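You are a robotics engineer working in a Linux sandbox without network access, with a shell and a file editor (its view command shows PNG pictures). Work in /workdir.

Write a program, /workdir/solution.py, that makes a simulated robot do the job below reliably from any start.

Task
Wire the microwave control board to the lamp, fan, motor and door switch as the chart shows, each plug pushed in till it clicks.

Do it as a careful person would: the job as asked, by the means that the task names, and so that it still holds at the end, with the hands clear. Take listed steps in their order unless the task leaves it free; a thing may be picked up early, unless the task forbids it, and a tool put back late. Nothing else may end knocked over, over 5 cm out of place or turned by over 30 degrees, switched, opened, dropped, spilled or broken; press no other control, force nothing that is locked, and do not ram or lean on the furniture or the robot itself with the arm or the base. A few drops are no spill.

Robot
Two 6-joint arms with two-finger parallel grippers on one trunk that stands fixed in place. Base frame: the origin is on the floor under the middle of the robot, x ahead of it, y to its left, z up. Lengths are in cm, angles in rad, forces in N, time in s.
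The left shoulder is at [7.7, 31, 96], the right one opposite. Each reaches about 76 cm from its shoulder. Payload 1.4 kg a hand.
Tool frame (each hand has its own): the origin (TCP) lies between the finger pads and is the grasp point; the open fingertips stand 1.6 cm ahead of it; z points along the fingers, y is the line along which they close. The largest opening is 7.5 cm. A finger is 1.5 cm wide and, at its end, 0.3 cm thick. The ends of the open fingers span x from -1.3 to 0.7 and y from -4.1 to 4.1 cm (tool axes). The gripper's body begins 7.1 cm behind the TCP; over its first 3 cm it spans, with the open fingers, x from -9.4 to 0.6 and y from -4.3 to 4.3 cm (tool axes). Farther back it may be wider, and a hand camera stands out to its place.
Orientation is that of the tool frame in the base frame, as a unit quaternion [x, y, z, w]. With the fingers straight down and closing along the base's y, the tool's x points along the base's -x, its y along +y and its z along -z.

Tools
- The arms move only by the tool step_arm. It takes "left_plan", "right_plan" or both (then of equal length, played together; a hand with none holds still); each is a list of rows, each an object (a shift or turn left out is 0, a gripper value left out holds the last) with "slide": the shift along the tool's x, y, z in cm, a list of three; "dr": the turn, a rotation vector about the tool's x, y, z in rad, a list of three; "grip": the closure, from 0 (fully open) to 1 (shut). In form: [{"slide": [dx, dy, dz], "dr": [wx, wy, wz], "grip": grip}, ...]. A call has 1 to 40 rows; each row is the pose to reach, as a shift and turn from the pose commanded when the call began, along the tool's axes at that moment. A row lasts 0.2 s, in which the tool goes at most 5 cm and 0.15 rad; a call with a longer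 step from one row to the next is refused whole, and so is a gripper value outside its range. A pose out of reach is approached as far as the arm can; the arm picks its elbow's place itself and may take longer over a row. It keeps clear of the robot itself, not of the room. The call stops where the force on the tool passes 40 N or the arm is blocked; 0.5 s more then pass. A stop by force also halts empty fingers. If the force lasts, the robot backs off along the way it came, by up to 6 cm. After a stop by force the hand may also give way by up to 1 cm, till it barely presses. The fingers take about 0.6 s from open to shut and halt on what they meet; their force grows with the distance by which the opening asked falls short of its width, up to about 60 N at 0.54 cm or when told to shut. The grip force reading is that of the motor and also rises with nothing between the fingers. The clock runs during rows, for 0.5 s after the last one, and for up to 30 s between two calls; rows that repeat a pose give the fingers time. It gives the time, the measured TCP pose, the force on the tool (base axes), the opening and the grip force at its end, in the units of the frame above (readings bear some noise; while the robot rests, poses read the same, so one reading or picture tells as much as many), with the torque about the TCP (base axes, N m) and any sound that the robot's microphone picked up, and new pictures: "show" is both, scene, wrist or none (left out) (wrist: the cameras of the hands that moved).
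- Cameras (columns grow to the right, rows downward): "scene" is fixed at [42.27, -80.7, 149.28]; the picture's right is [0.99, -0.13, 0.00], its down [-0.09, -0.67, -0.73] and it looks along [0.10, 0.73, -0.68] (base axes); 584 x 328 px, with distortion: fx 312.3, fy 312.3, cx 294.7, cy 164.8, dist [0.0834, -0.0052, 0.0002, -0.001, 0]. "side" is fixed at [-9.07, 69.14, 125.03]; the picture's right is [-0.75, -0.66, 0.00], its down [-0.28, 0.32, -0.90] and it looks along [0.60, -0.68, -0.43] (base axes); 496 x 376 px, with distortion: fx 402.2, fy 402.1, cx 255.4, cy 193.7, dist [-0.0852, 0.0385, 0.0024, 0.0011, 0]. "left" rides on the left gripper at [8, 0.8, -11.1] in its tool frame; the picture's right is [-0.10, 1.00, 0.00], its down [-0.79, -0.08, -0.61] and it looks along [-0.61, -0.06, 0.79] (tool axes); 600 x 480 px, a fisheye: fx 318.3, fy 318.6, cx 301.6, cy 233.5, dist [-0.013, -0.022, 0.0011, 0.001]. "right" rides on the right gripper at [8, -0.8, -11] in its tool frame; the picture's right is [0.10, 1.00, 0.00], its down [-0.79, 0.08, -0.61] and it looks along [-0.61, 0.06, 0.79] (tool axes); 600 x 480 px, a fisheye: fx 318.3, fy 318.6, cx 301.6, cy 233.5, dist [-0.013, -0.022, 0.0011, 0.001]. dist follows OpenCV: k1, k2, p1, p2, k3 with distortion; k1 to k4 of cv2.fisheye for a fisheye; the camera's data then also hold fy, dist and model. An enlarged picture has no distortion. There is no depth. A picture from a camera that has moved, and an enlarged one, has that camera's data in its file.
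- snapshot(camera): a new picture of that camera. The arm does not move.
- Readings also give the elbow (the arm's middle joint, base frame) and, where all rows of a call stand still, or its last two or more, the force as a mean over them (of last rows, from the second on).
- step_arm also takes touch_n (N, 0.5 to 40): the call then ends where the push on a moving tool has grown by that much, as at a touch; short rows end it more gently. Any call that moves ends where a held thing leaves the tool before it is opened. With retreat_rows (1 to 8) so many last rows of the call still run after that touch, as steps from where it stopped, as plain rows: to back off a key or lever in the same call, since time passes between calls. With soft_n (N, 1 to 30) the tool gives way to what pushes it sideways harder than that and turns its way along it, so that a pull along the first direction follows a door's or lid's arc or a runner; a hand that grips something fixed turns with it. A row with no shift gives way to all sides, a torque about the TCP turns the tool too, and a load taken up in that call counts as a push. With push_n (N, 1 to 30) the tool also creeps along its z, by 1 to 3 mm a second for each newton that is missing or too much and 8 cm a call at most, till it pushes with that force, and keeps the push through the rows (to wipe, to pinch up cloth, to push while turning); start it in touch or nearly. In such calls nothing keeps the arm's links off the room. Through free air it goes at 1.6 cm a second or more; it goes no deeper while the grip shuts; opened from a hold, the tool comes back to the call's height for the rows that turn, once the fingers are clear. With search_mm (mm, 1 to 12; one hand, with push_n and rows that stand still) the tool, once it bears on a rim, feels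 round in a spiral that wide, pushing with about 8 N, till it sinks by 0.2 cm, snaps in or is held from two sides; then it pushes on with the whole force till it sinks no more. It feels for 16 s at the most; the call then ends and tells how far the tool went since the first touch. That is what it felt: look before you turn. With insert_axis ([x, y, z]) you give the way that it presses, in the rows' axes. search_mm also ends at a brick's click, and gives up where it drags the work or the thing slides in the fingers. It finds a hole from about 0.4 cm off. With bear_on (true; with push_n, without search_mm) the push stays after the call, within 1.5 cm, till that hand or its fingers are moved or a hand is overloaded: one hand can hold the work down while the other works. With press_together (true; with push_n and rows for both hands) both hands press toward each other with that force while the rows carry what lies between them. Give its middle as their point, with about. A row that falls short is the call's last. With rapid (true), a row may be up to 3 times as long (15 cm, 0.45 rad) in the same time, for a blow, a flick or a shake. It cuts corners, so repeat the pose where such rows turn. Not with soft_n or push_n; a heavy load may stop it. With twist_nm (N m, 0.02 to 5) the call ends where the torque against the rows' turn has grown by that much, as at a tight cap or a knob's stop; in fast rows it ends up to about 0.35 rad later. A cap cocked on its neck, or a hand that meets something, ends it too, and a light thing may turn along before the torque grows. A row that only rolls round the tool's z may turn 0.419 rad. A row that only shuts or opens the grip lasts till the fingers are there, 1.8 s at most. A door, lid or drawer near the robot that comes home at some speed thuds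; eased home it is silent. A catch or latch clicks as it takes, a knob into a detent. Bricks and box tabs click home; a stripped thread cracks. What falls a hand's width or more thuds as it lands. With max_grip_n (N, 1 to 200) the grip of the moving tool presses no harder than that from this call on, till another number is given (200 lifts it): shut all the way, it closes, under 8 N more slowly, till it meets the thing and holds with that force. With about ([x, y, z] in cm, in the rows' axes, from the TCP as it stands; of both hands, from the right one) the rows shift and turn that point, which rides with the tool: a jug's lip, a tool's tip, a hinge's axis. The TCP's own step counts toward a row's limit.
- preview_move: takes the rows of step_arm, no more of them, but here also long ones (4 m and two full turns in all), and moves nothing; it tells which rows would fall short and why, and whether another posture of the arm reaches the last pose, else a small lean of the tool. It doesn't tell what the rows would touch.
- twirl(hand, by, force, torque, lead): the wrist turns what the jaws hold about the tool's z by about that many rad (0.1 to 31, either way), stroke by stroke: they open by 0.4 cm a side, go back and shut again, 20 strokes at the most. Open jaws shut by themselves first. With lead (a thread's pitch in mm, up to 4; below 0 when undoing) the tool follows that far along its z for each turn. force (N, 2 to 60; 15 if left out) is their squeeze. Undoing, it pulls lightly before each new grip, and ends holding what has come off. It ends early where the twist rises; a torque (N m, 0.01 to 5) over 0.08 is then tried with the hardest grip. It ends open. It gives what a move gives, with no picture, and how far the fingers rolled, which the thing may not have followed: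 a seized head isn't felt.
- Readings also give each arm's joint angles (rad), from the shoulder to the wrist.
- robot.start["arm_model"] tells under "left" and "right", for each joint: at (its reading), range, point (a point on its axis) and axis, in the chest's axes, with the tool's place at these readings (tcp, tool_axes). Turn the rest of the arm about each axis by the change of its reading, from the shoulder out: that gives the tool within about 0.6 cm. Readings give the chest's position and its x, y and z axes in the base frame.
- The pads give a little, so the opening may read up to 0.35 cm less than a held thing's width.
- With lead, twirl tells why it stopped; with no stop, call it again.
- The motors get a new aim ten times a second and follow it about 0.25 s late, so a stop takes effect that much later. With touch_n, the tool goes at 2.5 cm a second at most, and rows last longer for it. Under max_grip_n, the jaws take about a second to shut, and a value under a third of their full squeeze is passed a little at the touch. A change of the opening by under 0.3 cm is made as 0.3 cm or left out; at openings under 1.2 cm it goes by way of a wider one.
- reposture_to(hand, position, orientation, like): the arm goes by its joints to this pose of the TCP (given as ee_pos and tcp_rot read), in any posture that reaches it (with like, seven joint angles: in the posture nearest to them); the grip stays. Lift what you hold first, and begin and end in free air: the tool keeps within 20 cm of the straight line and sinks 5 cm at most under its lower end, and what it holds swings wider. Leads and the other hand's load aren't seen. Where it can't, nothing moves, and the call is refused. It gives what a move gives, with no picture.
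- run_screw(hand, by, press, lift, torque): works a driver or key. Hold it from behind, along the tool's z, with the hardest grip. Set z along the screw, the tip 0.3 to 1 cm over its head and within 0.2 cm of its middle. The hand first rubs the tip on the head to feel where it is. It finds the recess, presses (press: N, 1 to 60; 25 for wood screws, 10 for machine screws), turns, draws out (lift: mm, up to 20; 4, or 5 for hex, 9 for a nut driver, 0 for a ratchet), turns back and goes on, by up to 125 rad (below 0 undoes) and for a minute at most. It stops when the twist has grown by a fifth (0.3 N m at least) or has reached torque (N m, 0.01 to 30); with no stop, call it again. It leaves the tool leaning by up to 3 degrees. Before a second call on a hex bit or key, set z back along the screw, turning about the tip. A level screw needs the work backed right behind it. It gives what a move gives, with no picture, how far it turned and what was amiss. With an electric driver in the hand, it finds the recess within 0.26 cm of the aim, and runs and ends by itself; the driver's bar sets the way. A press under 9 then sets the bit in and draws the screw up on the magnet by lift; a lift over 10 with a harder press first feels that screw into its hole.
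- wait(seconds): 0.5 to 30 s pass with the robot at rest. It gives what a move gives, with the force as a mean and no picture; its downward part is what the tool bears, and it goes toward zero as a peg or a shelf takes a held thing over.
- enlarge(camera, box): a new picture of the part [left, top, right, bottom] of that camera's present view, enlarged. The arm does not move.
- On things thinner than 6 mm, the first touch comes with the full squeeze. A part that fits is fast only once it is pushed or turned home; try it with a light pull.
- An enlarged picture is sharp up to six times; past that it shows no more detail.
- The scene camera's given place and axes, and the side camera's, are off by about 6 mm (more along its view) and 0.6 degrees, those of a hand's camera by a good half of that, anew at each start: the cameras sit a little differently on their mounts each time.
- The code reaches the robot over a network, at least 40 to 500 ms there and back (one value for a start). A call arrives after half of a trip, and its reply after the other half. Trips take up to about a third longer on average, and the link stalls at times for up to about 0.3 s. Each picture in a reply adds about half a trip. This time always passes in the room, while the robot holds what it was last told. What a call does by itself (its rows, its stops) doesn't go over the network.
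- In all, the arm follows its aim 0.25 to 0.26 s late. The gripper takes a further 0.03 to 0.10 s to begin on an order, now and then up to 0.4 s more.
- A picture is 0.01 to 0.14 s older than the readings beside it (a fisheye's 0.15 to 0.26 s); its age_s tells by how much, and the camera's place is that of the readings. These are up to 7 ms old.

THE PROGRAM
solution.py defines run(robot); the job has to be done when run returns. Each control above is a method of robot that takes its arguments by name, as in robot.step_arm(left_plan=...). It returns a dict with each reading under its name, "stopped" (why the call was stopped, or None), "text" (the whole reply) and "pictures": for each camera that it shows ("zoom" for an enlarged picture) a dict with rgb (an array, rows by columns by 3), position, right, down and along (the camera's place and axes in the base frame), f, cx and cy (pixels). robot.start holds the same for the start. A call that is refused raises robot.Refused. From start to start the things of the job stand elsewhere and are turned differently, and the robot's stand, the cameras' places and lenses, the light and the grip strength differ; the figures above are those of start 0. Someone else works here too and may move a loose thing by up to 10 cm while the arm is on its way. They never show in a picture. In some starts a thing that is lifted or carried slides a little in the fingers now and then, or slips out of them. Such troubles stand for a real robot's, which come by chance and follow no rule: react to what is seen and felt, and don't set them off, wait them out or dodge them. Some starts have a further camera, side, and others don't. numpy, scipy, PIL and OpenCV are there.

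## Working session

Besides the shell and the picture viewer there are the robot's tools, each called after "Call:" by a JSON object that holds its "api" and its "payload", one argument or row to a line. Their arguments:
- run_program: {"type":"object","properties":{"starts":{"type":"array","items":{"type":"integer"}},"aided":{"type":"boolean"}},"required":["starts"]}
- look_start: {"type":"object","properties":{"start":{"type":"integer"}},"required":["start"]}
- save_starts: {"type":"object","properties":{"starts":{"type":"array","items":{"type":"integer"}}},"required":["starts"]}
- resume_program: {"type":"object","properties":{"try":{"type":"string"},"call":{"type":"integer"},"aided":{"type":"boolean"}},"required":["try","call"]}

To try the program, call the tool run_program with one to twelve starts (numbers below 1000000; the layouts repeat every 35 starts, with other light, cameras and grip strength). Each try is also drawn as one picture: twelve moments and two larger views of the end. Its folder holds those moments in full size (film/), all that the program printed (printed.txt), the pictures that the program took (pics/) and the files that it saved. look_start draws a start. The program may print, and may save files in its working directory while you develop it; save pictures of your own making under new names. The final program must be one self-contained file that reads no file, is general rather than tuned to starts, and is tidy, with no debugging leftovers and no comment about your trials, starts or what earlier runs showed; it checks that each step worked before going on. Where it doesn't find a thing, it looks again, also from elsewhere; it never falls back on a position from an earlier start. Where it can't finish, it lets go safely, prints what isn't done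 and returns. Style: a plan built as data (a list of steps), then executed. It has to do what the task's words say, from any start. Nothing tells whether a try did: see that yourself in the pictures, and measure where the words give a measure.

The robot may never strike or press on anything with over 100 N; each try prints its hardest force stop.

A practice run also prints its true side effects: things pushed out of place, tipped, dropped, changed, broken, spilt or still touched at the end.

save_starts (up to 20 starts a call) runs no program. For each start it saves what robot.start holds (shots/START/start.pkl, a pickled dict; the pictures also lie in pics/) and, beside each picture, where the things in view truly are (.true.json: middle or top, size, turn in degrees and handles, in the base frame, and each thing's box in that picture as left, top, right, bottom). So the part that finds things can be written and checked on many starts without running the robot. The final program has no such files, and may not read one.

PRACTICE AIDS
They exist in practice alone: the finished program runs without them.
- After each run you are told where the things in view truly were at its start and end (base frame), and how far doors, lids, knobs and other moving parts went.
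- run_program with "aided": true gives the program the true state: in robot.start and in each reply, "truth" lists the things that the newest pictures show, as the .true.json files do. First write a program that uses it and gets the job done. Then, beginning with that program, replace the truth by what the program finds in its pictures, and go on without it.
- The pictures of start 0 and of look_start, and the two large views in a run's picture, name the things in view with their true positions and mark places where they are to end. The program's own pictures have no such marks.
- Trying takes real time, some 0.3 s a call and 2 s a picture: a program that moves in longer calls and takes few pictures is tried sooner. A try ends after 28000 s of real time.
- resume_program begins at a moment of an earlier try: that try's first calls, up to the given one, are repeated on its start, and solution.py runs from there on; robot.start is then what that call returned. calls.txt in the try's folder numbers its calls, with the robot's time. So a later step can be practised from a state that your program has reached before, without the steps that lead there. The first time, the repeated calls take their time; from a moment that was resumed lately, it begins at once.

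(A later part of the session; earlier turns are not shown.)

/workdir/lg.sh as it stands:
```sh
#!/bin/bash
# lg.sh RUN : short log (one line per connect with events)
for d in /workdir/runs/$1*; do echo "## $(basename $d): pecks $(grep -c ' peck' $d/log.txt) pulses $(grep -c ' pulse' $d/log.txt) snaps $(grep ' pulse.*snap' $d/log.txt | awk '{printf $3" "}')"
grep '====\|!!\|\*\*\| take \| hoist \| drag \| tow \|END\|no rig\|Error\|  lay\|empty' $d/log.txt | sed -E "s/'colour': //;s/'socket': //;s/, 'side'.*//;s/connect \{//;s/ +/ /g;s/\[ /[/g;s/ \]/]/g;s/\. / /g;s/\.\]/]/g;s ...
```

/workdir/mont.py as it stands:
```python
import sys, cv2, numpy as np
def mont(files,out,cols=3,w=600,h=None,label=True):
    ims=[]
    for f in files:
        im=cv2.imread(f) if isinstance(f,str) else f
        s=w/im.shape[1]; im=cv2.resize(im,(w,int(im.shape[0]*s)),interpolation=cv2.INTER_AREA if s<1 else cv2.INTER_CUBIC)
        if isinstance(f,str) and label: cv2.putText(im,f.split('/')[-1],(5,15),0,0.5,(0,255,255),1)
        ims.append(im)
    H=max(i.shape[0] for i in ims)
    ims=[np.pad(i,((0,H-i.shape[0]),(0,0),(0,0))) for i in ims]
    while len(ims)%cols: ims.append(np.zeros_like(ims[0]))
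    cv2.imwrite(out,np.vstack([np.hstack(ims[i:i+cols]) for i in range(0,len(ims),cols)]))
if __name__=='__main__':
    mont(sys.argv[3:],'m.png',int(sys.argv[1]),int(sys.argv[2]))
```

Call:
{"api": "run_program", "payload": {
  "starts": [73,77,83,84,95,104,97,75,76,85,92,94],
  "aided": true
}}

```text
start 73: the program ran to its end; ended at 685 s after 464 calls; force stops 0; side effects: none; picture: runs/029_start73/film.png
truly, at the start (base frame, cm): yellow harness lead middle [49.2, 40.0, 74.2]; yellow harness plug middle [59.7, 37.3, 74.6], turned -117.0 degrees; yellow harness plug middle [57.5, 33.1, 74.6], turned -117.0 degrees; blue harness lead middle [55.0, 35.5, 74.4]; blue harness plug middle [65.2, 36.9, 74.6], turned -93.0 degrees; blue harness plug middle [65.0, 32.1, 74.6], turned -93.0 degrees; red harness lead middle [33.5, -26.2, 74.2]; red harness plug middle [43.9, -23.6, 74.6], turned -89.0 degrees; red harness plug middle [44.0, -28.4, 74.6], turned -89.0 degrees; green harness lead middle [44.5, -27.3, 74.3]; green harness plug middle [55.5, -28.7, 74.6], turned -122.0 degrees; green harness plug middle [52.9, -32.8, 74.6], turned -122.0 degrees
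truly, at the end (base frame, cm): yellow harness lead middle [37.5, 14.9, 75.9]; yellow harness plug middle [45.2, 5.5, 77.6], turned -89.0 degrees; yellow harness plug middle [44.9, 24.1, 77.5], turned -89.0 degrees; blue harness lead middle [39.4, 23.7, 75.4]; blue harness plug middle [44.8, 16.8, 77.5], turned -99.0 degrees; blue harness plug middle [50.0, 28.6, 74.6], turned -77.0 degrees; red harness lead middle [37.4, -0.2, 76.0]; red harness plug middle [45.4, -9.4, 77.6], turned -91.0 degrees; red harness plug middle [45.1, 9.2, 77.6], turned -88.0 degrees; green harness lead middle [37.1, -8.9, 75.9]; green harness plug middle [45.5, -16.9, 77.6], turned -91.0 degrees; green harness plug middle [45.3, -2.1, 77.6], turned -88.0 degrees; test rig middle [51.8, 3.7, 77.6], turned -89.0 degrees; wiring chart middle [72.3, -0.7, 87.3], turned -89.0 degrees
aborted
in 7 calls 464 troubles 6

start 77: the program ran to its end; ended at 591 s after 473 calls; force stops 0; side effects: none; picture: runs/029_start77/film.png
truly, at the start (base frame, cm): yellow harness lead middle [58.2, 18.9, 74.2]; yellow harness plug middle [67.4, 24.5, 74.6], turned -72.0 degrees; yellow harness plug middle [68.9, 19.9, 74.6], turned -72.0 degrees; blue harness lead middle [58.8, 40.8, 74.2]; blue harness plug middle [67.7, 46.9, 74.6], turned -68.0 degrees; blue harness plug middle [69.5, 42.5, 74.6], turned -68.0 degrees; red harness lead middle [60.5, -40.1, 74.2]; red harness plug middle [71.0, -37.9, 74.6], turned -91.0 degrees; red harness plug middle [70.9, -42.7, 74.6], turned -91.0 degrees; green harness lead middle [45.7, -32.3, 74.2]; green harness plug middle [55.1, -27.0, 74.6], turned -73.0 degrees; green harness plug middle [56.5, -31.6, 74.6], turned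 -73.0 degrees; test rig middle [51.6, 3.4, 77.7], turned -85.0 degrees
truly, at the end (base frame, cm): yellow harness lead middle [58.3, 18.9, 74.2]; yellow harness plug middle [67.7, 23.5, 74.8], turned -85.0 degrees; yellow harness plug middle [68.9, 19.9, 74.8], turned -71.0 degrees; blue harness lead middle [43.2, 10.7, 76.2]; blue harness plug middle [50.3, 2.6, 77.7], turned -98.0 degrees; blue harness plug middle [52.5, 17.3, 77.7], turned 82.0 degrees; red harness lead middle [42.3, 1.8, 75.9]; red harness plug middle [48.7, -8.4, 77.6], turned -100.0 degrees; red harness plug middle [51.4, 10.0, 77.7], turned -98.0 degrees; green harness lead middle [40.3, -7.4, 75.8]; green harness plug middle [47.6, -15.8, 77.6], turned -100.0 degrees; green harness plug middle [49.8, -1.2, 77.7], turned -97.0 degrees; test rig middle [57.1, 3.5, 77.7], turned -98.0 degrees
  return _methods._mean(a, axis=axis, dtype=dtype,
  ret = ret.dtype.type(ret / rcount)
aborted
in 6 calls 473 troubles 6

start 83: the program ran to its end; ended at 1092 s after 716 calls; force stops 1, the hardest at 40 N; side effects: none; picture: runs/029_start83/film.png
truly, at the start (base frame, cm): yellow harness lead middle [65.2, 38.1, 74.2]; yellow harness plug middle [75.9, 37.3, 74.6], turned -107.0 degrees; yellow harness plug middle [74.5, 32.7, 74.6], turned -107.0 degrees; blue harness lead middle [53.0, 47.3, 74.2]; blue harness plug middle [62.6, 52.1, 74.6], turned -77.0 degrees; blue harness plug middle [63.7, 47.4, 74.6], turned -77.0 degrees; red harness lead middle [59.4, -23.7, 74.2]; red harness plug middle [69.1, -28.4, 74.6], turned -129.0 degrees; red harness plug middle [66.1, -32.1, 74.6], turned -129.0 degrees; green harness lead middle [50.8, -18.7, 74.3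]; green harness plug middle [62.0, -19.3, 74.6], turned -106.0 degrees; green harness plug middle [59.8, -23.7, 74.7], turned -100.0 degrees
truly, at the end (base frame, cm): yellow harness lead middle [65.2, 38.1, 74.2]; yellow harness plug middle [75.9, 37.3, 74.6], turned -107.0 degrees; yellow harness plug middle [74.5, 32.7, 74.6], turned -107.0 degrees; blue harness lead middle [53.0, 47.3, 74.2]; blue harness plug middle [62.6, 52.1, 74.6], turned -77.0 degrees; blue harness plug middle [63.7, 47.4, 74.6], turned -77.0 degrees; red harness lead middle [45.6, -1.1, 77.6]; red harness plug middle [46.1, 11.5, 74.9], turned -111.0 degrees; red harness plug middle [44.9, -5.1, 77.6], turned -95.0 degrees; green harness lead middle [36.8, 2.9, 77.9]; green harness plug middle [45.4, 2.2, 77.5], turned 84.0 degrees; green harness plug middle [42.6, 1.0, 77.5], turned -62.0 degrees; test rig middle [52.6, 7.3, 77.6], turned -95.0 degrees; wiring chart middle [76.8, 6.2, 87.3], turned -97.0 degrees
  return _methods._mean(a, axis=axis, dtype=dtype,
  ret = ret.dtype.type(ret / rcount)
aborted
in 2 calls 716 troubles 6

start 84: the program ran to its end; ended at 845 s after 647 calls; force stops 0; side effects: hn yellow lead b is still touched; picture: runs/029_start84/film.png
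truly, at the start (base frame, cm): yellow harness lead middle [59.5, 20.9, 74.2]; yellow harness plug middle [68.6, 26.7, 74.6], turned -70.0 degrees; yellow harness plug middle [70.2, 22.2, 74.6], turned -70.0 degrees; blue harness lead middle [35.7, 45.9, 74.2]; blue harness plug middle [45.4, 41.4, 74.6], turned -128.0 degrees; blue harness plug middle [42.5, 37.6, 74.6], turned -128.0 degrees; red harness lead middle [41.2, -31.6, 74.4]; red harness plug middle [51.5, -28.6, 74.6], turned -87.0 degrees; red harness plug middle [51.8, -33.4, 74.6], turned -86.0 degrees; green harness lead middle [47.2, -27.8, 74.2]; green harness plug middle [57.5, -24.5, 74.6], turned -85.0 degrees; green harness plug middle [57.8, -29.3, 74.6], turned -85.0 degrees; test rig middle [54.8, 2.1, 77.7], turned -83.0 degrees
truly, at the end (base frame, cm): yellow harness lead middle [43.8, 27.3, 74.7]; yellow harness plug middle [44.2, 29.8, 75.8], turned -176.0 degrees; yellow harness plug middle [41.2, 28.4, 74.7], turned -71.0 degrees; blue harness lead middle [33.2, 1.7, 75.9]; blue harness plug middle [43.7, -1.9, 77.6], turned -71.0 degrees; blue harness plug middle [38.4, 11.8, 77.6], turned -63.0 degrees; red harness lead middle [37.1, -6.5, 76.1]; red harness plug middle [47.8, -12.3, 77.6], turned -70.0 degrees; red harness plug middle [41.0, 5.0, 77.6], turned -64.0 degrees; green harness lead middle [39.9, -15.2, 75.9]; green harness plug middle [50.5, -19.3, 77.6], turned -70.0 degrees; green harness plug middle [45.1, -5.5, 77.6], turned -67.0 degrees; test rig middle [49.2, 2.2, 77.7], turned -69.0 degrees
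aborted
in 6 calls 647 troubles 6

start 95: the program ran to its end; ended at 1005 s after 719 calls; force stops 0; side effects: none; picture: runs/029_start95/film.png
truly, at the start (base frame, cm): yellow harness lead middle [40.5, 29.2, 74.2]; yellow harness plug middle [49.6, 34.9, 74.6], turned -70.0 degrees; yellow harness plug middle [51.2, 30.4, 74.6], turned -71.0 degrees; blue harness lead middle [58.6, 25.0, 74.2]; blue harness plug middle [66.8, 31.8, 74.6], turned -63.0 degrees; blue harness plug middle [69.0, 27.5, 74.6], turned -63.0 degrees; red harness lead middle [59.3, -32.3, 74.2]; red harness plug middle [69.2, -27.2, 74.6], turned -89.0 degrees; red harness plug middle [69.3, -32.0, 74.6], turned -89.0 degrees; green harness lead middle [43.6, -30.2, 74.2]; green harness plug middle [53.6, -26.2, 74.6], turned -81.0 degrees; green harness plug middle [54.3, -31.0, 74.6], turned -82.0 degrees
truly, at the end (base frame, cm): yellow harness lead middle [36.6, 24.3, 76.8]; yellow harness plug middle [39.0, 35.5, 77.7], turned -73.0 degrees; yellow harness plug middle [44.0, 17.6, 77.7], turned -75.0 degrees; blue harness lead middle [39.8, 35.9, 74.8]; blue harness plug middle [40.9, 28.4, 77.7], turned -78.0 degrees; blue harness plug middle [53.0, 37.1, 74.7], turned -75.0 degrees; red harness lead middle [38.0, 10.5, 76.3]; red harness plug middle [48.0, 3.3, 77.6], turned -75.0 degrees; red harness plug middle [43.0, 21.3, 77.7], turned -73.0 degrees; green harness lead middle [40.0, 0.8, 75.8]; green harness plug middle [50.1, -3.9, 77.6], turned -75.0 degrees; green harness plug middle [46.1, 10.3, 77.6], turned -73.0 degrees; test rig middle [50.9, 17.6, 77.7], turned -74.0 degrees
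aborted
in 7 calls 719 troubles 6

start 104: the program ran to its end; ended at 776 s after 590 calls; force stops 3, the hardest at 47 N; side effects: none; picture: runs/029_start104/film.png
truly, at the start (base frame, cm): yellow harness lead middle [58.6, 26.0, 74.2]; yellow harness plug middle [68.7, 29.6, 74.6], turned -83.0 degrees; yellow harness plug middle [69.3, 24.9, 74.6], turned -83.0 degrees; blue harness lead middle [35.1, 47.3, 74.2]; blue harness plug middle [45.8, 48.4, 74.6], turned -97.0 degrees; blue harness plug middle [45.2, 43.7, 74.6], turned -97.0 degrees; red harness lead middle [43.9, -38.5, 74.2]; red harness plug middle [53.6, -33.9, 74.6], turned -78.0 degrees; red harness plug middle [54.6, -38.5, 74.6], turned -78.0 degrees; green harness lead middle [53.5, -29.1, 74.2]; green harness plug middle [62.6, -24.1, 74.6], turned -66.0 degrees; green harness plug middle [64.5, -28.5, 74.6], turned -66.0 degrees; test rig middle [53.4, 2.9, 77.7], turned -82.0 degrees
truly, at the end (base frame, cm): yellow harness lead middle [40.6, 34.9, 75.2]; yellow harness plug middle [39.3, 34.1, 77.7], turned -75.0 degrees; yellow harness plug middle [53.4, 35.1, 74.6], turned -76.0 degrees; blue harness lead middle [34.8, 17.3, 76.0]; blue harness plug middle [44.9, 12.4, 77.6], turned -78.0 degrees; blue harness plug middle [41.2, 26.7, 77.7], turned -72.0 degrees; red harness lead middle [37.7, 8.6, 76.2]; red harness plug middle [47.8, 1.7, 77.6], turned -77.0 degrees; red harness plug middle [43.1, 19.7, 77.7], turned -73.0 degrees; green harness lead middle [39.8, -1.1, 75.8]; green harness plug middle [49.7, -5.6, 77.6], turned -76.0 degrees; green harness plug middle [45.9, 8.7, 77.6], turned -74.0 degrees; wiring chart middle [79.2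, -1.6, 87.3], turned -89.0 degrees; test rig middle [50.9, 15.9, 77.7], turned -75.0 degrees
aborted
in 7 calls 590 troubles 6

start 97: the program ran to its end; ended at 340 s after 273 calls; force stops 0; side effects: none; picture: runs/029_start97/film.png
truly, at the start (base frame, cm): yellow harness lead middle [47.8, 19.4, 74.2]; yellow harness plug middle [56.6, 25.5, 74.6], turned -68.0 degrees; yellow harness plug middle [58.4, 21.1, 74.6], turned -68.0 degrees; blue harness lead middle [55.1, 30.1, 74.2]; blue harness plug middle [63.3, 37.0, 74.6], turned -63.0 degrees; blue harness plug middle [65.5, 32.8, 74.6], turned -63.0 degrees; red harness lead middle [52.6, -43.2, 74.5]; red harness plug middle [63.4, -45.0, 74.6], turned -118.0 degrees; red harness plug middle [61.1, -49.2, 74.6], turned -118.0 degrees; green harness lead middle [47.3, -41.6, 74.2]; green harness plug middle [56.4, -35.8, 74.6], turned -70.0 degrees; green harness plug middle [58.0, -40.3, 74.6], turned -70.0 degrees
truly, at the end (base frame, cm): yellow harness lead middle [38.0, 2.6, 76.1]; yellow harness plug middle [46.9, -6.8, 77.6], turned -81.0 degrees; yellow harness plug middle [40.1, 14.2, 75.1], turned -76.0 degrees; blue harness lead middle [41.6, 12.0, 75.6]; blue harness plug middle [44.9, 4.3, 77.6], turned -87.0 degrees; blue harness plug middle [41.5, 17.1, 74.6], turned 81.0 degrees; red harness lead middle [51.4, -49.9, 74.3]; red harness plug middle [62.4, -44.6, 74.6], turned -89.0 degrees; red harness plug middle [60.1, -50.2, 74.6], turned -59.0 degrees; green harness lead middle [47.3, -41.6, 74.2]; green harness plug middle [56.4, -35.8, 74.6], turned -70.0 degrees; green harness plug middle [58.0, -40.3, 74.6], turned -70.0 degrees; test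 rig middle [53.7, -7.6, 77.6], turned -81.0 degrees
aborted
in 3 calls 273 troubles 6

start 75: the program ran to its end; ended at 792 s after 526 calls; force stops 0; side effects: none; picture: runs/029_start75/film.png
truly, at the start (base frame, cm): yellow harness lead middle [45.0, 40.9, 74.2]; yellow harness plug middle [55.8, 40.7, 74.6], turned -104.0 degrees; yellow harness plug middle [54.6, 36.0, 74.6], turned -104.0 degrees; blue harness lead middle [65.1, 42.9, 74.2]; blue harness plug middle [75.1, 47.1, 74.6], turned -80.0 degrees; blue harness plug middle [75.9, 42.3, 74.6], turned -80.0 degrees; red harness lead middle [61.4, -31.6, 74.2]; red harness plug middle [72.0, -33.5, 74.6], turned -113.0 degrees; red harness plug middle [70.1, -37.9, 74.6], turned -113.0 degrees; green harness lead middle [50.3, -18.8, 74.2]; green harness plug middle [61.1, -19.7, 74.6], turned -108.0 degrees; green harness plug middle [59.6, -24.3, 74.6], turned -108.0 degrees
truly, at the end (base frame, cm): yellow harness lead middle [43.9, 19.4, 76.4]; yellow harness plug middle [52.1, 10.4, 77.6], turned -89.0 degrees; yellow harness plug middle [51.6, 29.0, 77.6], turned -88.0 degrees; blue harness lead middle [43.2, 15.3, 76.8]; blue harness plug middle [52.2, 6.6, 77.6], turned -89.0 degrees; blue harness plug middle [51.8, 21.5, 77.6], turned -88.0 degrees; red harness lead middle [44.3, 4.7, 76.2]; red harness plug middle [52.4, -4.4, 77.6], turned -91.0 degrees; red harness plug middle [52.0, 14.2, 77.6], turned -86.0 degrees; green harness lead middle [44.0, -4.9, 75.7]; green harness plug middle [52.6, -11.9, 77.6], turned -91.0 degrees; green harness plug middle [52.2, 2.8, 77.6], turned -85.0 degrees
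in 8 calls 526 troubles 0

start 76: the program ran to its end; ended at 912 s after 520 calls; force stops 0; side effects: none; picture: runs/029_start76/film.png
truly, at the start (base frame, cm): yellow harness lead middle [59.8, 33.2, 74.2]; yellow harness plug middle [70.5, 31.9, 74.6], turned -110.0 degrees; yellow harness plug middle [68.8, 27.4, 74.6], turned -110.0 degrees; blue harness lead middle [65.7, 35.2, 74.5]; blue harness plug middle [75.4, 38.8, 74.6], turned -75.0 degrees; blue harness plug middle [76.6, 34.2, 74.6], turned -76.0 degrees; red harness lead middle [47.8, -38.5, 74.2]; red harness plug middle [57.7, -42.6, 74.6], turned -126.0 degrees; red harness plug middle [54.9, -46.5, 74.6], turned -126.0 degrees; green harness lead middle [52.3, -31.9, 74.2]; green harness plug middle [62.9, -29.8, 74.6], turned -91.0 degrees; green harness plug middle [62.7, -34.6, 74.6], turned -91.0 degrees; test rig middle [53.2, -2.7, 77.6], turned -85.0 degrees
truly, at the end (base frame, cm): yellow harness lead middle [37.5, 7.3, 76.4]; yellow harness plug middle [46.6, -1.4, 77.6], turned -86.0 degrees; yellow harness plug middle [44.9, 17.1, 77.6], turned -84.0 degrees; blue harness lead middle [37.8, 1.3, 76.3]; blue harness plug middle [45.6, 9.6, 77.6], turned 97.0 degrees; blue harness plug middle [47.0, -5.1, 77.6], turned 94.0 degrees; red harness lead middle [38.5, -8.9, 76.4]; red harness plug middle [48.0, -16.2, 77.6], turned -85.0 degrees; red harness plug middle [46.3, 2.4, 77.6], turned -85.0 degrees; green harness lead middle [40.2, -16.5, 75.9]; green harness plug middle [48.7, -23.7, 77.6], turned -86.0 degrees; green harness plug middle [47.3, -9.0, 77.6], turned -83.0 degrees
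in 8 calls 520 troubles 0

start 85: the program ran to its end; ended at 963 s after 625 calls; force stops 0; side effects: none; picture: runs/029_start85/film.png
truly, at the start (base frame, cm): yellow harness lead middle [39.8, 36.7, 74.2]; yellow harness plug middle [50.1, 39.9, 74.7], turned -86.0 degrees; yellow harness plug middle [50.5, 35.1, 74.6], turned -86.0 degrees; blue harness lead middle [51.1, 41.8, 74.3]; blue harness plug middle [59.8, 41.6, 74.6], turned -75.0 degrees; blue harness plug middle [61.0, 37.0, 74.6], turned -75.0 degrees; red harness lead middle [45.6, -32.5, 74.4]; red harness plug middle [56.0, -29.7, 74.6], turned -85.0 degrees; red harness plug middle [56.2, -34.6, 74.6], turned -89.0 degrees; green harness lead middle [41.4, -27.0, 74.4]; green harness plug middle [49.8, -20.0, 74.6], turned -64.0 degrees; green harness plug middle [51.5, -24.5, 74.6], turned -64.0 degrees
truly, at the end (base frame, cm): yellow harness lead middle [42.6, 19.4, 76.2]; yellow harness plug middle [49.7, 9.4, 77.6], turned -95.0 degrees; yellow harness plug middle [51.3, 27.9, 77.6], turned -94.0 degrees; blue harness lead middle [41.7, 13.6, 76.6]; blue harness plug middle [49.3, 5.5, 77.6], turned -95.0 degrees; blue harness plug middle [50.7, 20.4, 77.6], turned -95.0 degrees; red harness lead middle [42.5, 5.5, 76.1]; red harness plug middle [48.3, -5.5, 77.6], turned -95.0 degrees; red harness plug middle [50.0, 13.1, 77.6], turned 85.0 degrees; green harness lead middle [41.7, -4.0, 76.5]; green harness plug middle [47.7, -13.0, 77.6], turned -96.0 degrees; green harness plug middle [49.0, 1.7, 77.6], turned -94.0 degrees
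in 8 calls 625 troubles 0

start 92: the program ran to its end; ended at 660 s after 515 calls; force stops 3, the hardest at 40 N; side effects: none; picture: runs/029_start92/film.png
truly, at the start (base frame, cm): yellow harness lead middle [54.1, 23.8, 74.2]; yellow harness plug middle [62.9, 29.9, 74.6], turned -68.0 degrees; yellow harness plug middle [64.7, 25.4, 74.6], turned -68.0 degrees; blue harness lead middle [44.1, 38.7, 74.2]; blue harness plug middle [54.8, 38.0, 74.6], turned -107.0 degrees; blue harness plug middle [53.5, 33.4, 74.6], turned -107.0 degrees; red harness lead middle [65.2, -39.2, 74.3]; red harness plug middle [74.3, -32.8, 74.6], turned -90.0 degrees; red harness plug middle [74.3, -37.6, 74.6], turned -90.0 degrees; green harness lead middle [56.1, -32.2, 74.2]; green harness plug middle [67.2, -32.1, 74.6], turned -115.0 degrees; green harness plug middle [65.2, -36.4, 74.7], turned -115.0 degrees
truly, at the end (base frame, cm): yellow harness lead middle [42.9, 8.2, 76.7]; yellow harness plug middle [46.5, 14.6, 77.6], turned -87.0 degrees; yellow harness plug middle [46.2, -3.9, 77.6], turned -93.0 degrees; blue harness lead middle [37.8, -0.1, 75.9]; blue harness plug middle [46.2, -7.7, 77.6], turned -92.0 degrees; blue harness plug middle [46.4, 7.1, 77.6], turned -89.0 degrees; red harness lead middle [65.2, -39.2, 74.3]; red harness plug middle [74.3, -32.8, 74.6], turned -90.0 degrees; red harness plug middle [74.3, -37.6, 74.6], turned -90.0 degrees; green harness lead middle [36.9, -30.3, 75.0]; green harness plug middle [43.9, -25.8, 74.6], turned -110.0 degrees; green harness plug middle [46.0, -26.4, 77.6], turned -91.0 degrees; test rig middle [52.8, -6.0, 77.6], turned -91.0 degrees
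aborted
in 5 calls 515 troubles 6

start 94: the program ran to its end; ended at 769 s after 530 calls; force stops 1, the hardest at 40 N; side effects: none; picture: runs/029_start94/film.png
truly, at the start (base frame, cm): yellow harness lead middle [39.9, 34.2, 74.3]; yellow harness plug middle [50.5, 34.5, 74.7], turned -103.0 degrees; yellow harness plug middle [50.1, 30.7, 74.6], turned -97.0 degrees; blue harness lead middle [47.5, 40.9, 74.4]; blue harness plug middle [55.1, 48.7, 74.6], turned -57.0 degrees; blue harness plug middle [57.4, 44.5, 74.6], turned -58.0 degrees; red harness lead middle [37.7, -32.3, 74.2]; red harness plug middle [48.3, -33.4, 74.6], turned -109.0 degrees; red harness plug middle [46.8, -38.0, 74.6], turned -109.0 degrees; green harness lead middle [43.7, -30.0, 74.4]; green harness plug middle [53.3, -26.7, 74.6], turned -73.0 degrees; green harness plug middle [54.7, -31.3, 74.6], turned -73.0 degrees; test rig middle [50.3, 2.4, 77.6], turned -90.0 degrees
truly, at the end (base frame, cm): yellow harness lead middle [37.6, 12.4, 76.2]; yellow harness plug middle [43.8, 4.3, 77.6], turned 90.0 degrees; yellow harness plug middle [39.7, 23.7, 75.0], turned 18.0 degrees; blue harness lead middle [35.2, 9.2, 76.6]; blue harness plug middle [43.8, 0.5, 77.6], turned -91.0 degrees; blue harness plug middle [43.9, 15.4, 77.6], turned -90.0 degrees; red harness lead middle [35.1, -2.7, 76.2]; red harness plug middle [43.7, -10.6, 77.6], turned -90.0 degrees; red harness plug middle [43.8, 8.1, 77.6], turned -89.0 degrees; green harness lead middle [35.6, -10.1, 76.1]; green harness plug middle [43.7, -18.1, 77.6], turned -92.0 degrees; green harness plug middle [43.8, -3.3, 77.6], turned -89.0 degrees; test rig middle [50.4, 2.4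, 77.6], turned -90.0 degrees; wiring chart middle [70.1, 4.7, 87.3], turned -89.0 degrees
aborted
in 7 calls 530 troubles 6
```

```bash
cd /workdir && ./lg.sh 029 | cut -c1-1500
```

```text
## 029_start104: pecks 12 pulses 12 snaps 25 28 28 25 28 25 31 

 232 blue | 235 insert left(43,43,67;0,1) 0.44 | 274 tow yellow [60.06 29.35 6.7] [-0 -17.2 -0] [array([60., 34]), array([54., 52]), array([50., 57]), array([ | 299 tow yellow [51.97 33.99 106.9] [-1.3 -8.5 -17.2] [array([52., 39]), array([51., 52]), array([42., 57]), a | 319 tow yellow [44.79 43.97 84.5] [-0 -8.6 -0] [array([45., 49]), array([45., 52]), array([38., 57]), array([ | 339 tow yellow [42.08 46.94 80.7] [-0 -8.6 -0] [array([42., 52]), array([42., 55]), array([38., 57]), array([ | 359 tow yellow [41.63 46.78 73.9] [-0 -8.6 -0] [array([42., 52]), array([42., 55]), array([38., 57]), array([
 377 yellow | 381 insert left(53,44,-51;2,-2) 0.44 | 430 ** step_arm stopped in row 4 (left hand): the force on the tool passed its limit at 40 N (the readings ar | 455 no rig 0.24 0.24 | 455 !! yellow harness: the rig is out of sight | 456 lay [36 34 18] 0.0 | 459 ** step_arm stopped in row 5 (left hand): the force on the tool passed its limit at 45 N (the readings ar | 460 !! while letting go: the left arm stopped in row 5 (left hand): the force on the tool passed its limit at | 461 ** step_arm stopped in row 4 (left hand): the force on the tool passed its limit at 47 N (the readings ar | 462 !! while letting go: the left arm stopped in row 4 (left hand): the force on the tool passed its limit at | 465 socket 0 empty 0.0 TRUE [0.5 3.17 -1.46] | 468 lift left(36,36,-23;-17,-21) 0.68 | 480 lay [36 42 19.4] 0.0 | 491 insert left(35,42,12;-25,1) 0.44
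 538 yellow | 550 drag None(53,34,15;6,-1) None | 550 !! yellow harness: the lead is out of reach | 561 drag None(53,34,16;5,-1) None | 561 !! yellow harness: the lead is out of reach | 590 !! yellow harness: the lead is out of reach | 590 END 776 cpu 74 16:44:19
## 029_start73: pecks 9 pulses 8 snaps 25 25 25 25 25 28 25 
 | 8 hoist green [37.94 -26.12 -102.6] [-0 -8.6 -0] to [39 -40 -102.6] 18.1 | 35 hoist blue [49.34 34.92 -75.1] [-0 -8.6 -0] to [35 28 -75.1] 17.4 | 55 hoist yellow [43.46 43.72 52.5] [-0 -8.6 -0] to [35 52 52.5] 18.9
 297 yellow | 300 insert left(50,46,29;-1,-0) 0.44 | 317 !! yellow harness: the plug has slid in the fingers | 318 lay [36 6 1.9] 0.0 | 330 insert left(36,6,-46;-0,1) 0.44
 423 blue | 426 drag None(50,28,15;1,24) None | 426 !! blue harness: the lead is out of reach | 429 drag None(50,28,15;1,24) None | 429 !! blue harness: the lead is out of reach | 432 drag None(50,28,15;1,24) None | 432 drag left [38.28 21.68 4.9] [7.6 -24.4 33.8] to [50 32 1.9] 14.7 | 446 !! blue harness: the fingers caught more than the lead | 452 drag None(50,28,14;1,0) None | 452 drag left [37.96 25 -36.4] [-0 -34.4 -0] to [56 32 1.9] 14.9 | 458 !! blue harness: the lead isnt where it was | 464 drag None(50,28,14;2,0) None | 464 !! blue harness: there is no free place for the plug | 464 END 684 cpu 42 16:40:12
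## 029_start75: pecks 11 pulses 18 snaps 40 25 28 28 25 25 25 25 
 | 16 hoist blue [58.76 42.95 55.4] [-0 -29.8 -0] to [57 48 55.4] 17.6
 157 red | 161 drag None(72,-34,-24;-0,1) None | 161 drag right [66.99 -31.81 -23.3] [-0 -34.4 -0] to [60 -22 0.2] 6.7 | 180 insert right(59,-22,5;-0,1) 0.44
 219 red | 222 move right(59,-29,-42;0,1) 0.44 | 238 lay [46 10 0.3] 0.0 | 248 insert left(46,9,45;0,2) 0.44
 370 blue | 373 drag None(73,42,2;0,0) None | 373 drag left [64.96 42.6 -3.4] [-0 -39 -0] to [60 36 1.1] 8.4 | 394 drag None(59,34,-1;1,1) None | 394 drag left [52.32 35.63 -19.4] [-0 -8.6 -0] to [54 36 0.5] 7.7 | 415 insert left(53,35,3;0,1) 0.44
 522 green | 526 END 792 cpu 47 16:42:01
## 029_start76: pecks 11 pulses 11 snaps 25 25 25 25 28 28 25 25 
 | 8 hoist green [45.67 -31.23 71.7] [-0 -8.6 -0] to [45 -30 71.7] 17.6 | 29 hoist green [45.09 -31.06 93] [-0 -8.6 -0] to [45 -30 93] 18.9 | 58 hoist blue [60.2 33.51 -42.6] [-0 -25.2 -0] to [53 46 -42.6] 18.1 | 88 hoist blue [49.36 44.82 73] [-0 -8.6 -0] to [35 52 73] 18.2
 198 yellow | 202 drag None(69,27,-19;0,0) None | 202 drag left [64.02 29.06 -20] [-0 -29.8 -0] to [60 26 4.7] 6.5 | 224 insert left(59,26,4;0,1) 0.44
 516 yellow | 520 END 912 cpu 41 16:44:24
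## 029_start77: pecks 7 pulses 17 snaps 28 25 28 28 28 28 

 99 red | 103 drag None(71,-38,-2;1,1) None | 103 drag right [65.61 -38.3 -2.2] [-0 -29.8 -0] to [60 -30 3.9] 6.0 | 124 insert right(59,-29,13;0,2) 0.44
 219 blue | 223 insert left(68,46,22;1,1) 0.68 | 279 no rig 0.28 0.28 | 279 !! blue harness: the rig is out of sight | 280 lay [44 18 -4.5] 0.0 | 296 socket 1 empty 0.0 TRUE [-6.68 -1.03 -2.56] | 299 move left(45,16,55;90,21) 0.44 | 307 lay [46 14 -8.7] -62.0 | 317 insert left(61,34,33;-1,1) 0.44
 413 yellow | 425 drag None(69,19,18;0,-5) None | 425 !! yellow harness: the lead is out of reach | 437 drag None(69,19,18;0,-5) None | 437 !! yellow harness: the lead is out of reach | 449 drag None(69,19,18;-0,-5) None | 449 !! yellow harness: the lead is out of reach | 461 drag None(69,19,18;-0,-5) None | 461 !! yellow harness: the lead is out of reach | 473 drag None(69,19,18;0,-5) None | 473 !! yellow harness: the lead is out of reach | 473 END 590 cpu 56 16:37:57
## 029_start83: pecks 4 pulses 7 snaps 25 28 
 | 5 no rig 0.0 0.29 | 10 hoist green [44.85 -18.08 -88.2] [-0 -8.6 -0] to [35 -38 -88.2] 18.0
 44 green | 48 move right(48,-21,21;89,6) 0.44 | 75 lay [56 -32 -6.6] 62.0 | 85 move right(45,-28,99;-89,0) 0.44 | 95 lay [48 -42 -7.1] -62.0 | 105 move right(52,-37,22;-90,5) 0.44 | 115 lay [56 -40 -27.3] 62.0 | 128 move right(58,-39,-30;-84,10) 0.44 | 156 lay [58 -36 -27] 62.0 | 169 move right(60,-34,-35;90,2) 0.44 | 180 lay [60 -34 -7] 62.0 | 191 move right(61,-33,-23;90,3) 0.44 | 213 lay [60 -42 -7] -62.0 | 224 move right(61,-43,-9;-89,10) 0.52 | 256 lay [54 -38 -7.3] 62.0 | 271 lift right(56,-36,-28;90,20) 0.44 | 290 lay [54 -34 13] -62.0 | 300 move right(56,-35,11;-88,14) 0.44 | 324 lay [54 -46 -27.4] 62.0 | 334 move right(55,-44,-30;-78,10) 0.44 | 343 lay [60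 -46 -27.3] 62.0 | 353 move right(57,-42,-32;89,3) 0.44 | 373 lay [54 -30 -7.2] 62.0 | 384 lift right(56,-28,-22;-76,-4) 0.44 | 392 lay [48 -32 13] -62.0 | 402 lift right(49,-33,25;-88,-4) 0.44 | 420 lay [58 -24 -7.1] 62.0 | 431 lift right(58,-22,-9;89,2) 0.44 | 447 lay [54 -44 -7] -62.0 | 458 lift right(57,-40,20;-1,11) 0.44 | 471 lay [48 -28 -7.2] 0.0 | 482 insert right(48,-27,-9;-32,2) 0.44 | 547 ** step_arm stopped in row 1 (right hand): the force on the tool passed its limit at 40 N (the readings a | 550 !! green harness: the plug is not well between the fingers | 551 lay [42 -12 -6.5] 0.0 | 565 !! not done: the green plug is not home in socket 8 from the left
 657 red | 660 move right(63,-23,-27;1,2) 0.44 | 677 lay [40 -12 -6.7] 0.0 | 686 move right(39,-10,-15;89,1) 0.44 | 697 lay [44 14 67.1] -62.0 | 707 drag None(46,12,65;-89,16) None | 707 !! red harness: the lead is out of reach | 710 drag None(46,12,65;-89,16) None | 710 !! red harness: the lead is out of reach | 713 drag None(46,12,65;-89,16) None | 713 !! red harness: the lead is out of reach | 716 drag None(46,12,65;-89,16) None | 716 !! red harness: the lead is out of reach | 716 END 1092 cpu 117 16:46:42
## 029_start84: pecks 10 pulses 10 snaps 28 25 28 28 28 25 
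 | 14 hoist red [35.01 -34.77 -13.4] [-0 -8.6 -0] to [35 -54 -13.4] 15.7
 45 green | 49 insert right(56,-24,5;-1,1) 0.44 | 64 !! green harness: the plug has slid in the fingers | 65 lay [44 -20 6.7] 0.0 | 82 insert right(43,-19,36;0,1) 0.44
 320 yellow | 324 drag None(69,26,20;-0,0) None | 324 !! yellow harness: the lead is out of reach | 328 drag None(71,22,20;-0,0) None | 328 drag left [64.09 24.69 20.9] [-8.9 -28.9 -33.6] to [60 30 4.6] 9.8 | 351 drag None(60,26,-30;0,20) None | 351 !! yellow harness: the lead is out of reach | 355 drag None(60,26,-30;0,20) None | 355 !! yellow harness: the lead is out of reach | 359 drag None(70,22,20;-0,0) None | 359 drag left [66.37 20.75 17.9] [-17.5 -36.3 -49.5] to [54 30 9.7] 5.0 | 373 ** step_arm stopped in row 18 (left hand): the held thing left the tool; the commanded pose is now the me | 374 !! yellow harness: the left arm stopped in row 18 (left hand): the held thing left the tool; the commande | 381 lift left(60,28,-12;-0,12) 0.6 | 403 lay [48 30 10.1] 0.0 | 418 lift left(49,29,30;-26,1) 0.44 | 431 lay [42 28 10.5] 0.0 | 446 lift left(44,28,47;-27,0) 0.44 | 461 lay [44 30 34.4] 0.0 | 476 lift left(45,29,35;-23,1) 0.52 | 504 lay [44 32 -5.7] 0.0 | 519 drag None(44,28,-100;-73,-1) None | 519 drag left [47.24 28.19 131.1] [-3.9 -8 -51.5] to [38 28 34.2] 4.0 | 536 drag None(45,32,110;4,-1) None | 536 drag left [45.75 28.3 42.3] [-0 -8.6 -0] to [46 34 22.6] 4.9 | 555 insert left(60,27,-47;23,1) 0.44 | 647 no rig 0.22 0.22 | 647 !! yellow harness: the rig is out of sight | 647 END 845 cpu 77 16:46:37
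## 029_start85: pecks 8 pulses 11 snaps 25 25 25 28 25 28 28 25 
 | 5 no rig 0.0 0.23 | 10 hoist red [39.15 -33.85 -49.7] [-0 -8.6 -0] to [39 -38 -49.7] 17.2 | 29 hoist red [39.2 -36.97 -67.9] [-0 -8.6 -0] to [41 -42 -67.9] 17.8 | 48 hoist green [39.44 -35.74 -63.5] [-0 -8.6 -0] to [35 -34 -63.5] 18.8 | 76 hoist blue [45.33 44.76 63] [-0 -8.6 -0] to [49 52 63] 17.5
 143 green | 146 lift right(50,-27,27;0,2) 0.44 | 157 lay [50 -22 -2.8] 0.0 | 166 insert right(50,-21,8;-0,2) 0.44
 200 red | 204 move right(51,-26,-45;90,1) 0.44 | 213 lay [52 -26 -2.6] 62.0 | 224 move right(48,-29,-72;90,1) 0.44 | 237 lay [46 -30 17.6] -62.0 | 247 insert right(53,-24,-45;1,9) 0.44
 280 red | 283 move right(44,-29,-21;89,1) 0.44 | 296 lay [38 16 -2.7] 62.0 | 306 lift left(34,13,-46;3,-16) 0.44 | 319 lay [44 14 -2.4] 0.0 | 332 lift left(43,13,-22;-35,8) 0.44 | 344 lay [44 10 -25.7] 0.0 | 353 lift left(44,9,-52;-56,13) 0.44 | 361 lay [46 18 -26.1] 62.0 | 370 lift left(44,16,-41;-30,6) 0.68 | 378 lay [46 16 40.1] 0.0 | 389 insert left(46,15,10;-38,9) 0.44
 621 green | 625 END 963 cpu 62 16:46:31
## 029_start92: pecks 16 pulses 18 snaps 28 25 31 25 25 

 61 yellow | 64 move left(66,24,18;-89,4) 0.52 | 95 lay [60 22 0.8] -62.0 | 105 move left(61,20,-25;90,13) 0.6 | 130 lay [60 28 1.3] -62.0 | 140 insert left(61,27,-1;22,1) 0.44
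 300 green | 304 insert right(67,-32,-25;1,0) 0.6 | 346 ** step_arm stopped in row 1 (right hand): the force on the tool passed its limit at 40 N (the readings a | 351 ** step_arm stopped in row 1 (right hand): the force on the tool passed its limit at 40 N (the readings a | 424 ** step_arm stopped in row 4 (right hand): the force on the tool passed its limit at 40 N (the readings a | 432 socket 7 empty 0.07 TRUE [-0.06 1.87 -2.96] | 436 insert right(63,-37,-12;0,-0) 0.44
 473 green | 480 drag None(44,-25,-21;60,-1) None | 480 !! green harness: the lead is out of reach | 487 drag None(44,-25,-21;59,-2) None | 487 !! green harness: the lead is out of reach | 494 drag None(44,-25,-22;8,-1) None | 494 !! green harness: the lead is out of reach | 501 drag None(44,-25,-21;8,-1) None | 501 !! green harness: the lead is out of reach | 508 drag None(44,-25,-22;8,-1) None | 508 !! green harness: the lead is out of reach | 515 drag None(44,-25,-21;8,-0) None | 515 !! green harness: the lead is out of reach | 515 END 659 cpu 54 16:39:16
## 029_start94: pecks 9 pulses 9 snaps 25 25 25 25 25 28 25 
 | 8 hoist green [38.03 -31.88 -32.7] [-0 -8.6 -0] to [37 -24 -32.7] 17.4 | 36 hoist blue [42.29 38.9 69.6] [-0 -8.6 -0] to [37 44 69.6] 16.6 | 56 hoist blue [37.81 43.05 83.9] [-0 -8.6 -0] to [39 56 83.9] 16.9 | 76 hoist yellow [44.86 55.93 -49.2] [-0 -8.6 -0] to [35 22 -49.2] 13.4
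 254 blue | 258 insert left(55,43,27;0,3) 0.44 | 275 !! blue harness: the plug has slid in the fingers | 276 lay [38 16 -0.4] 0.0 | 294 insert left(37,15,-19;-1,1) 0.44
 381 yellow | 385 insert left(41,31,51;2,-1) 0.44 | 424 ** step_arm stopped in row 5 (left hand): the force on the tool passed its limit at 40 N (the readings ar
 431 yellow | 434 drag None(44,27,63;-0,-4) None | 434 drag left [41.3 19.43 72.8] [2.6 -17.1 17.1] to [44 30 -0.5] 9.4 | 443 ** step_arm None heard: pop | 450 lift left(38,30,18;1,2) 0.44 | 463 lay [38 30 -0.1] 0.0 | 473 insert left(38,33,67;1,-10) 0.44
 512 yellow | 515 socket 0 empty 0.0 TRUE [-3.38 0.8 -2.56] | 518 drag None(40,23,107;-7,21) None | 518 !! yellow harness: there is no free place for the plug | 521 drag None(40,23,106;-3,27) None | 521 !! yellow harness: there is no free place for the plug | 524 drag None(40,23,107;-7,22) None | 524 !! yellow harness: there is no free place for the plug | 527 drag None(40,23,107;-4,20) None | 527 !! yellow harness: there is no free place for the plug | 530 drag None(40,23,107;-4,20) None | 530 !! yellow harness: there is no free place for the plug | 530 END 768 cpu 69 16:42:42
## 029_start95: pecks 11 pulses 15 snaps 25 28 25 25 28 28 31 
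 | 8 hoist red [53.06 -35.06 -94.4] [-0 -8.6 -0] to [55 -40 -94.4] 18.8
 289 yellow | 292 insert left(50,30,55;0,-0) 0.44 | 327 tow blue [62.3 29.62 28] [-0 -25.2 -0] [array([62., 35]), array([58., 52]), array([52., 57]), array([48., | 349 tow blue [55.33 32.98 110.2] [13.5 -0 179.5] [array([56., 38]), array([51., 52]), array([46., 57]), array | 368 tow blue [49.56 41.01 99.2] [-1.3 -8.5 -17.2] [array([50., 46]), array([50., 52]), array([40., 57]), arra | 388 tow blue [43.74 45.57 66.8] [-0 -8.6 -0] [array([44., 51]), array([44., 54]), array([38., 57]), array([38 | 407 tow blue [43.04 47.48 24] [-0 -8.6 -0] [array([43., 53]), array([43., 56]), array([38., 57]), array([38.,
 483 blue | 512 drag left [38.1 38.74 22.7] [-8.9 -28.9 -33.6] to [42 44 16.8] 7.4 | 563 !! blue harness: the harness is not in sight | 594 !! blue harness: the lead is out of reach | 625 !! blue harness: the lead is out of reach | 657 !! blue harness: the harness is not in sight | 688 !! blue harness: the harness is not in sight | 719 !! blue harness: the lead is out of reach | 719 END 1005 cpu 82 16:47:30
## 029_start97: pecks 3 pulses 4 snaps 25 28 25 
 | 8 hoist red [46.31 -41.79 -70.6] [-0 -8.6 -0] to [45 -52 -70.6] 17.4
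 81 yellow | 84 lift left(56,25,10;0,1) 0.44 | 107 lay [42 -2 10.8] 0.0 | 118 insert right(42,-1,-31;-0,1) 0.44
 206 blue | 209 move left(57,23,42;-1,-1) 0.44 | 227 lay [38 16 10.8] 0.0 | 241 drag None(41,17,176;0,-1) None | 241 drag left [38.76 8.02 73.8] [-0 -17.2 -0] to [40 20 56.4] 10.9 | 251 ** step_arm None heard: pop | 258 drag None(41,17,172;-0,-0) None | 258 !! blue harness: the lead is out of reach | 261 drag None(41,17,172;-0,-0) None | 261 !! blue harness: the lead is out of reach | 264 drag None(41,17,171;-0,-0) None | 264 !! blue harness: the lead is out of reach | 267 drag None(41,17,172;-1,-1) None | 267 !! blue harness: the lead is out of reach | 270 drag None(41,17,171;-0,-0) None | 270 !! blue harness: the lead is out of reach | 273 drag None(41,17,171;-0,-0) None | 273 !! blue harness: the lead is out of reach | 273 END 339 cpu 32 16:30:56
```

```bash
cd /workdir && cat pv.py ins.sh && sed -n '/^ 27[0-9]/,/^ 38[0-9]/p' runs/029_start104/log.txt | cut -c1-200 | head -70; ls runs/029_start104 | head -30; ls runs/029_start104/pics | wc -l
```

```text
# pv.py RUNDIR COLS W call... : montage of the program's pictures nearest (at or before) these calls; fN = film frame N; dN = debug jpg
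exec(open('off.py').read())
from mont import mont
r='/workdir/runs/'+sys.argv[1]; keys=sorted(shots(r)); ims=[]
for a in sys.argv[4:]:
    if a[0]=='f': im=cv2.imread(sorted(glob.glob(r+'/film/*.png'))[int(a[1:])])
    elif a[0]=='d': im=cv2.imread(sorted(glob.glob(f'{r}/d{int(a[1:]):03d}_*.jpg'))[-1])
    else:
        a=max(k for k in keys if k<=int(a)); im=pic(r,a).rgb[:,:,::-1].copy()
    cv2.putText(im,str(a),(5,22),0,0.8,(0,255,255),2); ims.append(im)
mont(ims,'m.png',int(sys.argv[2]),int(sys.argv[3]))
#!/bin/bash
# ins.sh DIR FROM TO : compact insertion log
awk -v a=$2 -v b=$3 '$1>=a && $1<=b' /workdir/runs/$1/log.txt | grep -v ' lag \|   rig ' | sed -E 's/ +/ /g; s/\[ /[/g; s/ \]/]/g; s/rig \[[^]]*\] //; s/\. / /g; s/\.\]/]/g' | cut -c1-170
 271   rig [54.22  1.69  7.6 ] 0.82 0.82 [-0.72  3.01] -0.71
 272   socket 4 0.94 0.03 painted 1.0 merit 0.77 0.6 TRUE [ 0.78 -0.03  0.04]
 274   rig [55.86  3.4   7.8 ] 0.59 0.59 [-2.2   1.68] -0.13
 274   tow yellow [60.06 29.35  6.7 ] [ -0.  -17.2  -0. ] [array([60., 34.]), array([54., 52.]), array([50., 57.]), array([46., 57.])] 9.2
 282   lead 3.5 [60.23 28.06  6.7 ]
 284   lead 1.2 [60.23 28.08  6.7 ]
 289   pinched -1.1 0.14 [-0.28  0.13  0.01] [-0.29  0.02  6.38]
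 291   towed 0.04 [ 0.26 11.27  2.43] [ -5.83 -21.85  -5.65]
 293   towed 0.0 [-3.96 13.84  0.55] [ 13.78 -22.86  -2.93]
 299   rig [55.47  4.37  7.7 ] 0.62 0.62 [-2.44  2.02] -0.21
 299   tow yellow [ 51.97  33.99 106.9 ] [ -1.3  -8.5 -17.2] [array([52., 39.]), array([51., 52.]), array([42., 57.]), array([38., 57.])] 14.4
 302   lead 3.5 [ 51.8   33.94 106.9 ]
 304   lead 1.2 [ 51.71  33.91 106.9 ]
 309   pinched -1.1 0.18 [ 0.21 -0.41  0.24] [-5.2  -0.12  4.87]
 311   towed 0.18 [-0.9   9.87  2.43] [ -5.36 -20.88  -7.92]
 313   towed 0.18 [-5.38 10.02  0.17] [ 16.36 -18.65  -3.98]
 319   rig [52.85 12.72 14.6 ] 0.18 0.62 [-2.63  1.89] -0.44
 319   tow yellow [44.79 43.97 84.5 ] [-0.  -8.6 -0. ] [array([45., 49.]), array([45., 52.]), array([38., 57.]), array([38., 57.])] 13.6
 322   lead 3.5 [44.15 43.8  84.5 ]
 324   lead 1.2 [44.17 43.8  84.5 ]
 329   pinched -1.1 0.14 [-0.1  -0.15  0.51] [-1.55 -0.91  6.81]
 331   towed 0.14 [-1.13  6.9   2.55] [ -1.28 -17.33  -9.4 ]
 333   towed 0.14 [-2.97  7.85  0.66] [  8.03 -15.5   -2.23]
 339   rig [50.87 15.13 18.5 ] 0.58 0.58 [-2.58  2.  ] -0.42
 339   tow yellow [42.08 46.94 80.7 ] [-0.  -8.6 -0. ] [array([42., 52.]), array([42., 55.]), array([38., 57.]), array([38., 57.])] 14.7
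 342   lead 3.5 [41.49 46.77 80.7 ]
 344   lead 1.2 [41.53 46.78 80.7 ]
 349   pinched -1.1 0.18 [-0.15  0.06  0.47] [0.62 0.2  8.49]
 351   towed 0.18 [-0.86  7.47  2.73] [ -0.23 -19.15  -9.62]
 353   towed 0.18 [-2.96  8.05  0.6 ] [  8.42 -16.54  -1.91]
 359   rig [50.69 15.49 19.  ] 0.69 0.69 [-2.59  1.99] -0.46
 359   tow yellow [41.63 46.78 73.9 ] [-0.  -8.6 -0. ] [array([42., 52.]), array([42., 55.]), array([38., 57.]), array([38., 57.])] 15.1
 362   lead 3.5 [41.2  46.57 73.9 ]
 364   lead 1.2 [41.31 46.61 73.9 ]
 369   pinched -1.1 0.07 [ 0.03 -0.18  0.44] [-4.49 -1.44  5.47]
 371   towed 0.07 [-0.99  7.04  2.74] [ -0.16 -17.46  -9.98]
 373   towed 0.07 [-2.73  7.63  0.77] [  7.69 -16.1   -1.99]
 377 ==== connect {'colour': 'yellow', 'side': 'left', 'socket': 0} 491 cpu 34 16:36:13
 379   rig [50.58 15.61 19.4 ] 0.7 0.7 [-2.36  2.24] -0.47
 380   spot [52.83 45.07 74.66] 0.99 [ 53.25  44.87  74.46   0.8   -2.6  -51.2 ]
calls.txt
d036_sock.jpg
d040_sock.jpg
d045_sock.jpg
d049_sock.jpg
d056_seat.jpg
d077_sock.jpg
d080_sock.jpg
d084_sock.jpg
d088_sock.jpg
d090_sock.jpg
d097_seat.jpg
d117_sock.jpg
d120_sock.jpg
d126_sock.jpg
d133_sock.jpg
d142_sock.jpg
d144_sock.jpg
d151_seat.jpg
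d167_sock.jpg
d170_sock.jpg
d175_sock.jpg
d179_sock.jpg
d186_seat.jpg
d206_sock.jpg
d210_sock.jpg
d215_sock.jpg
d223_sock.jpg
d225_sock.jpg
d232_seat.jpg
432
```

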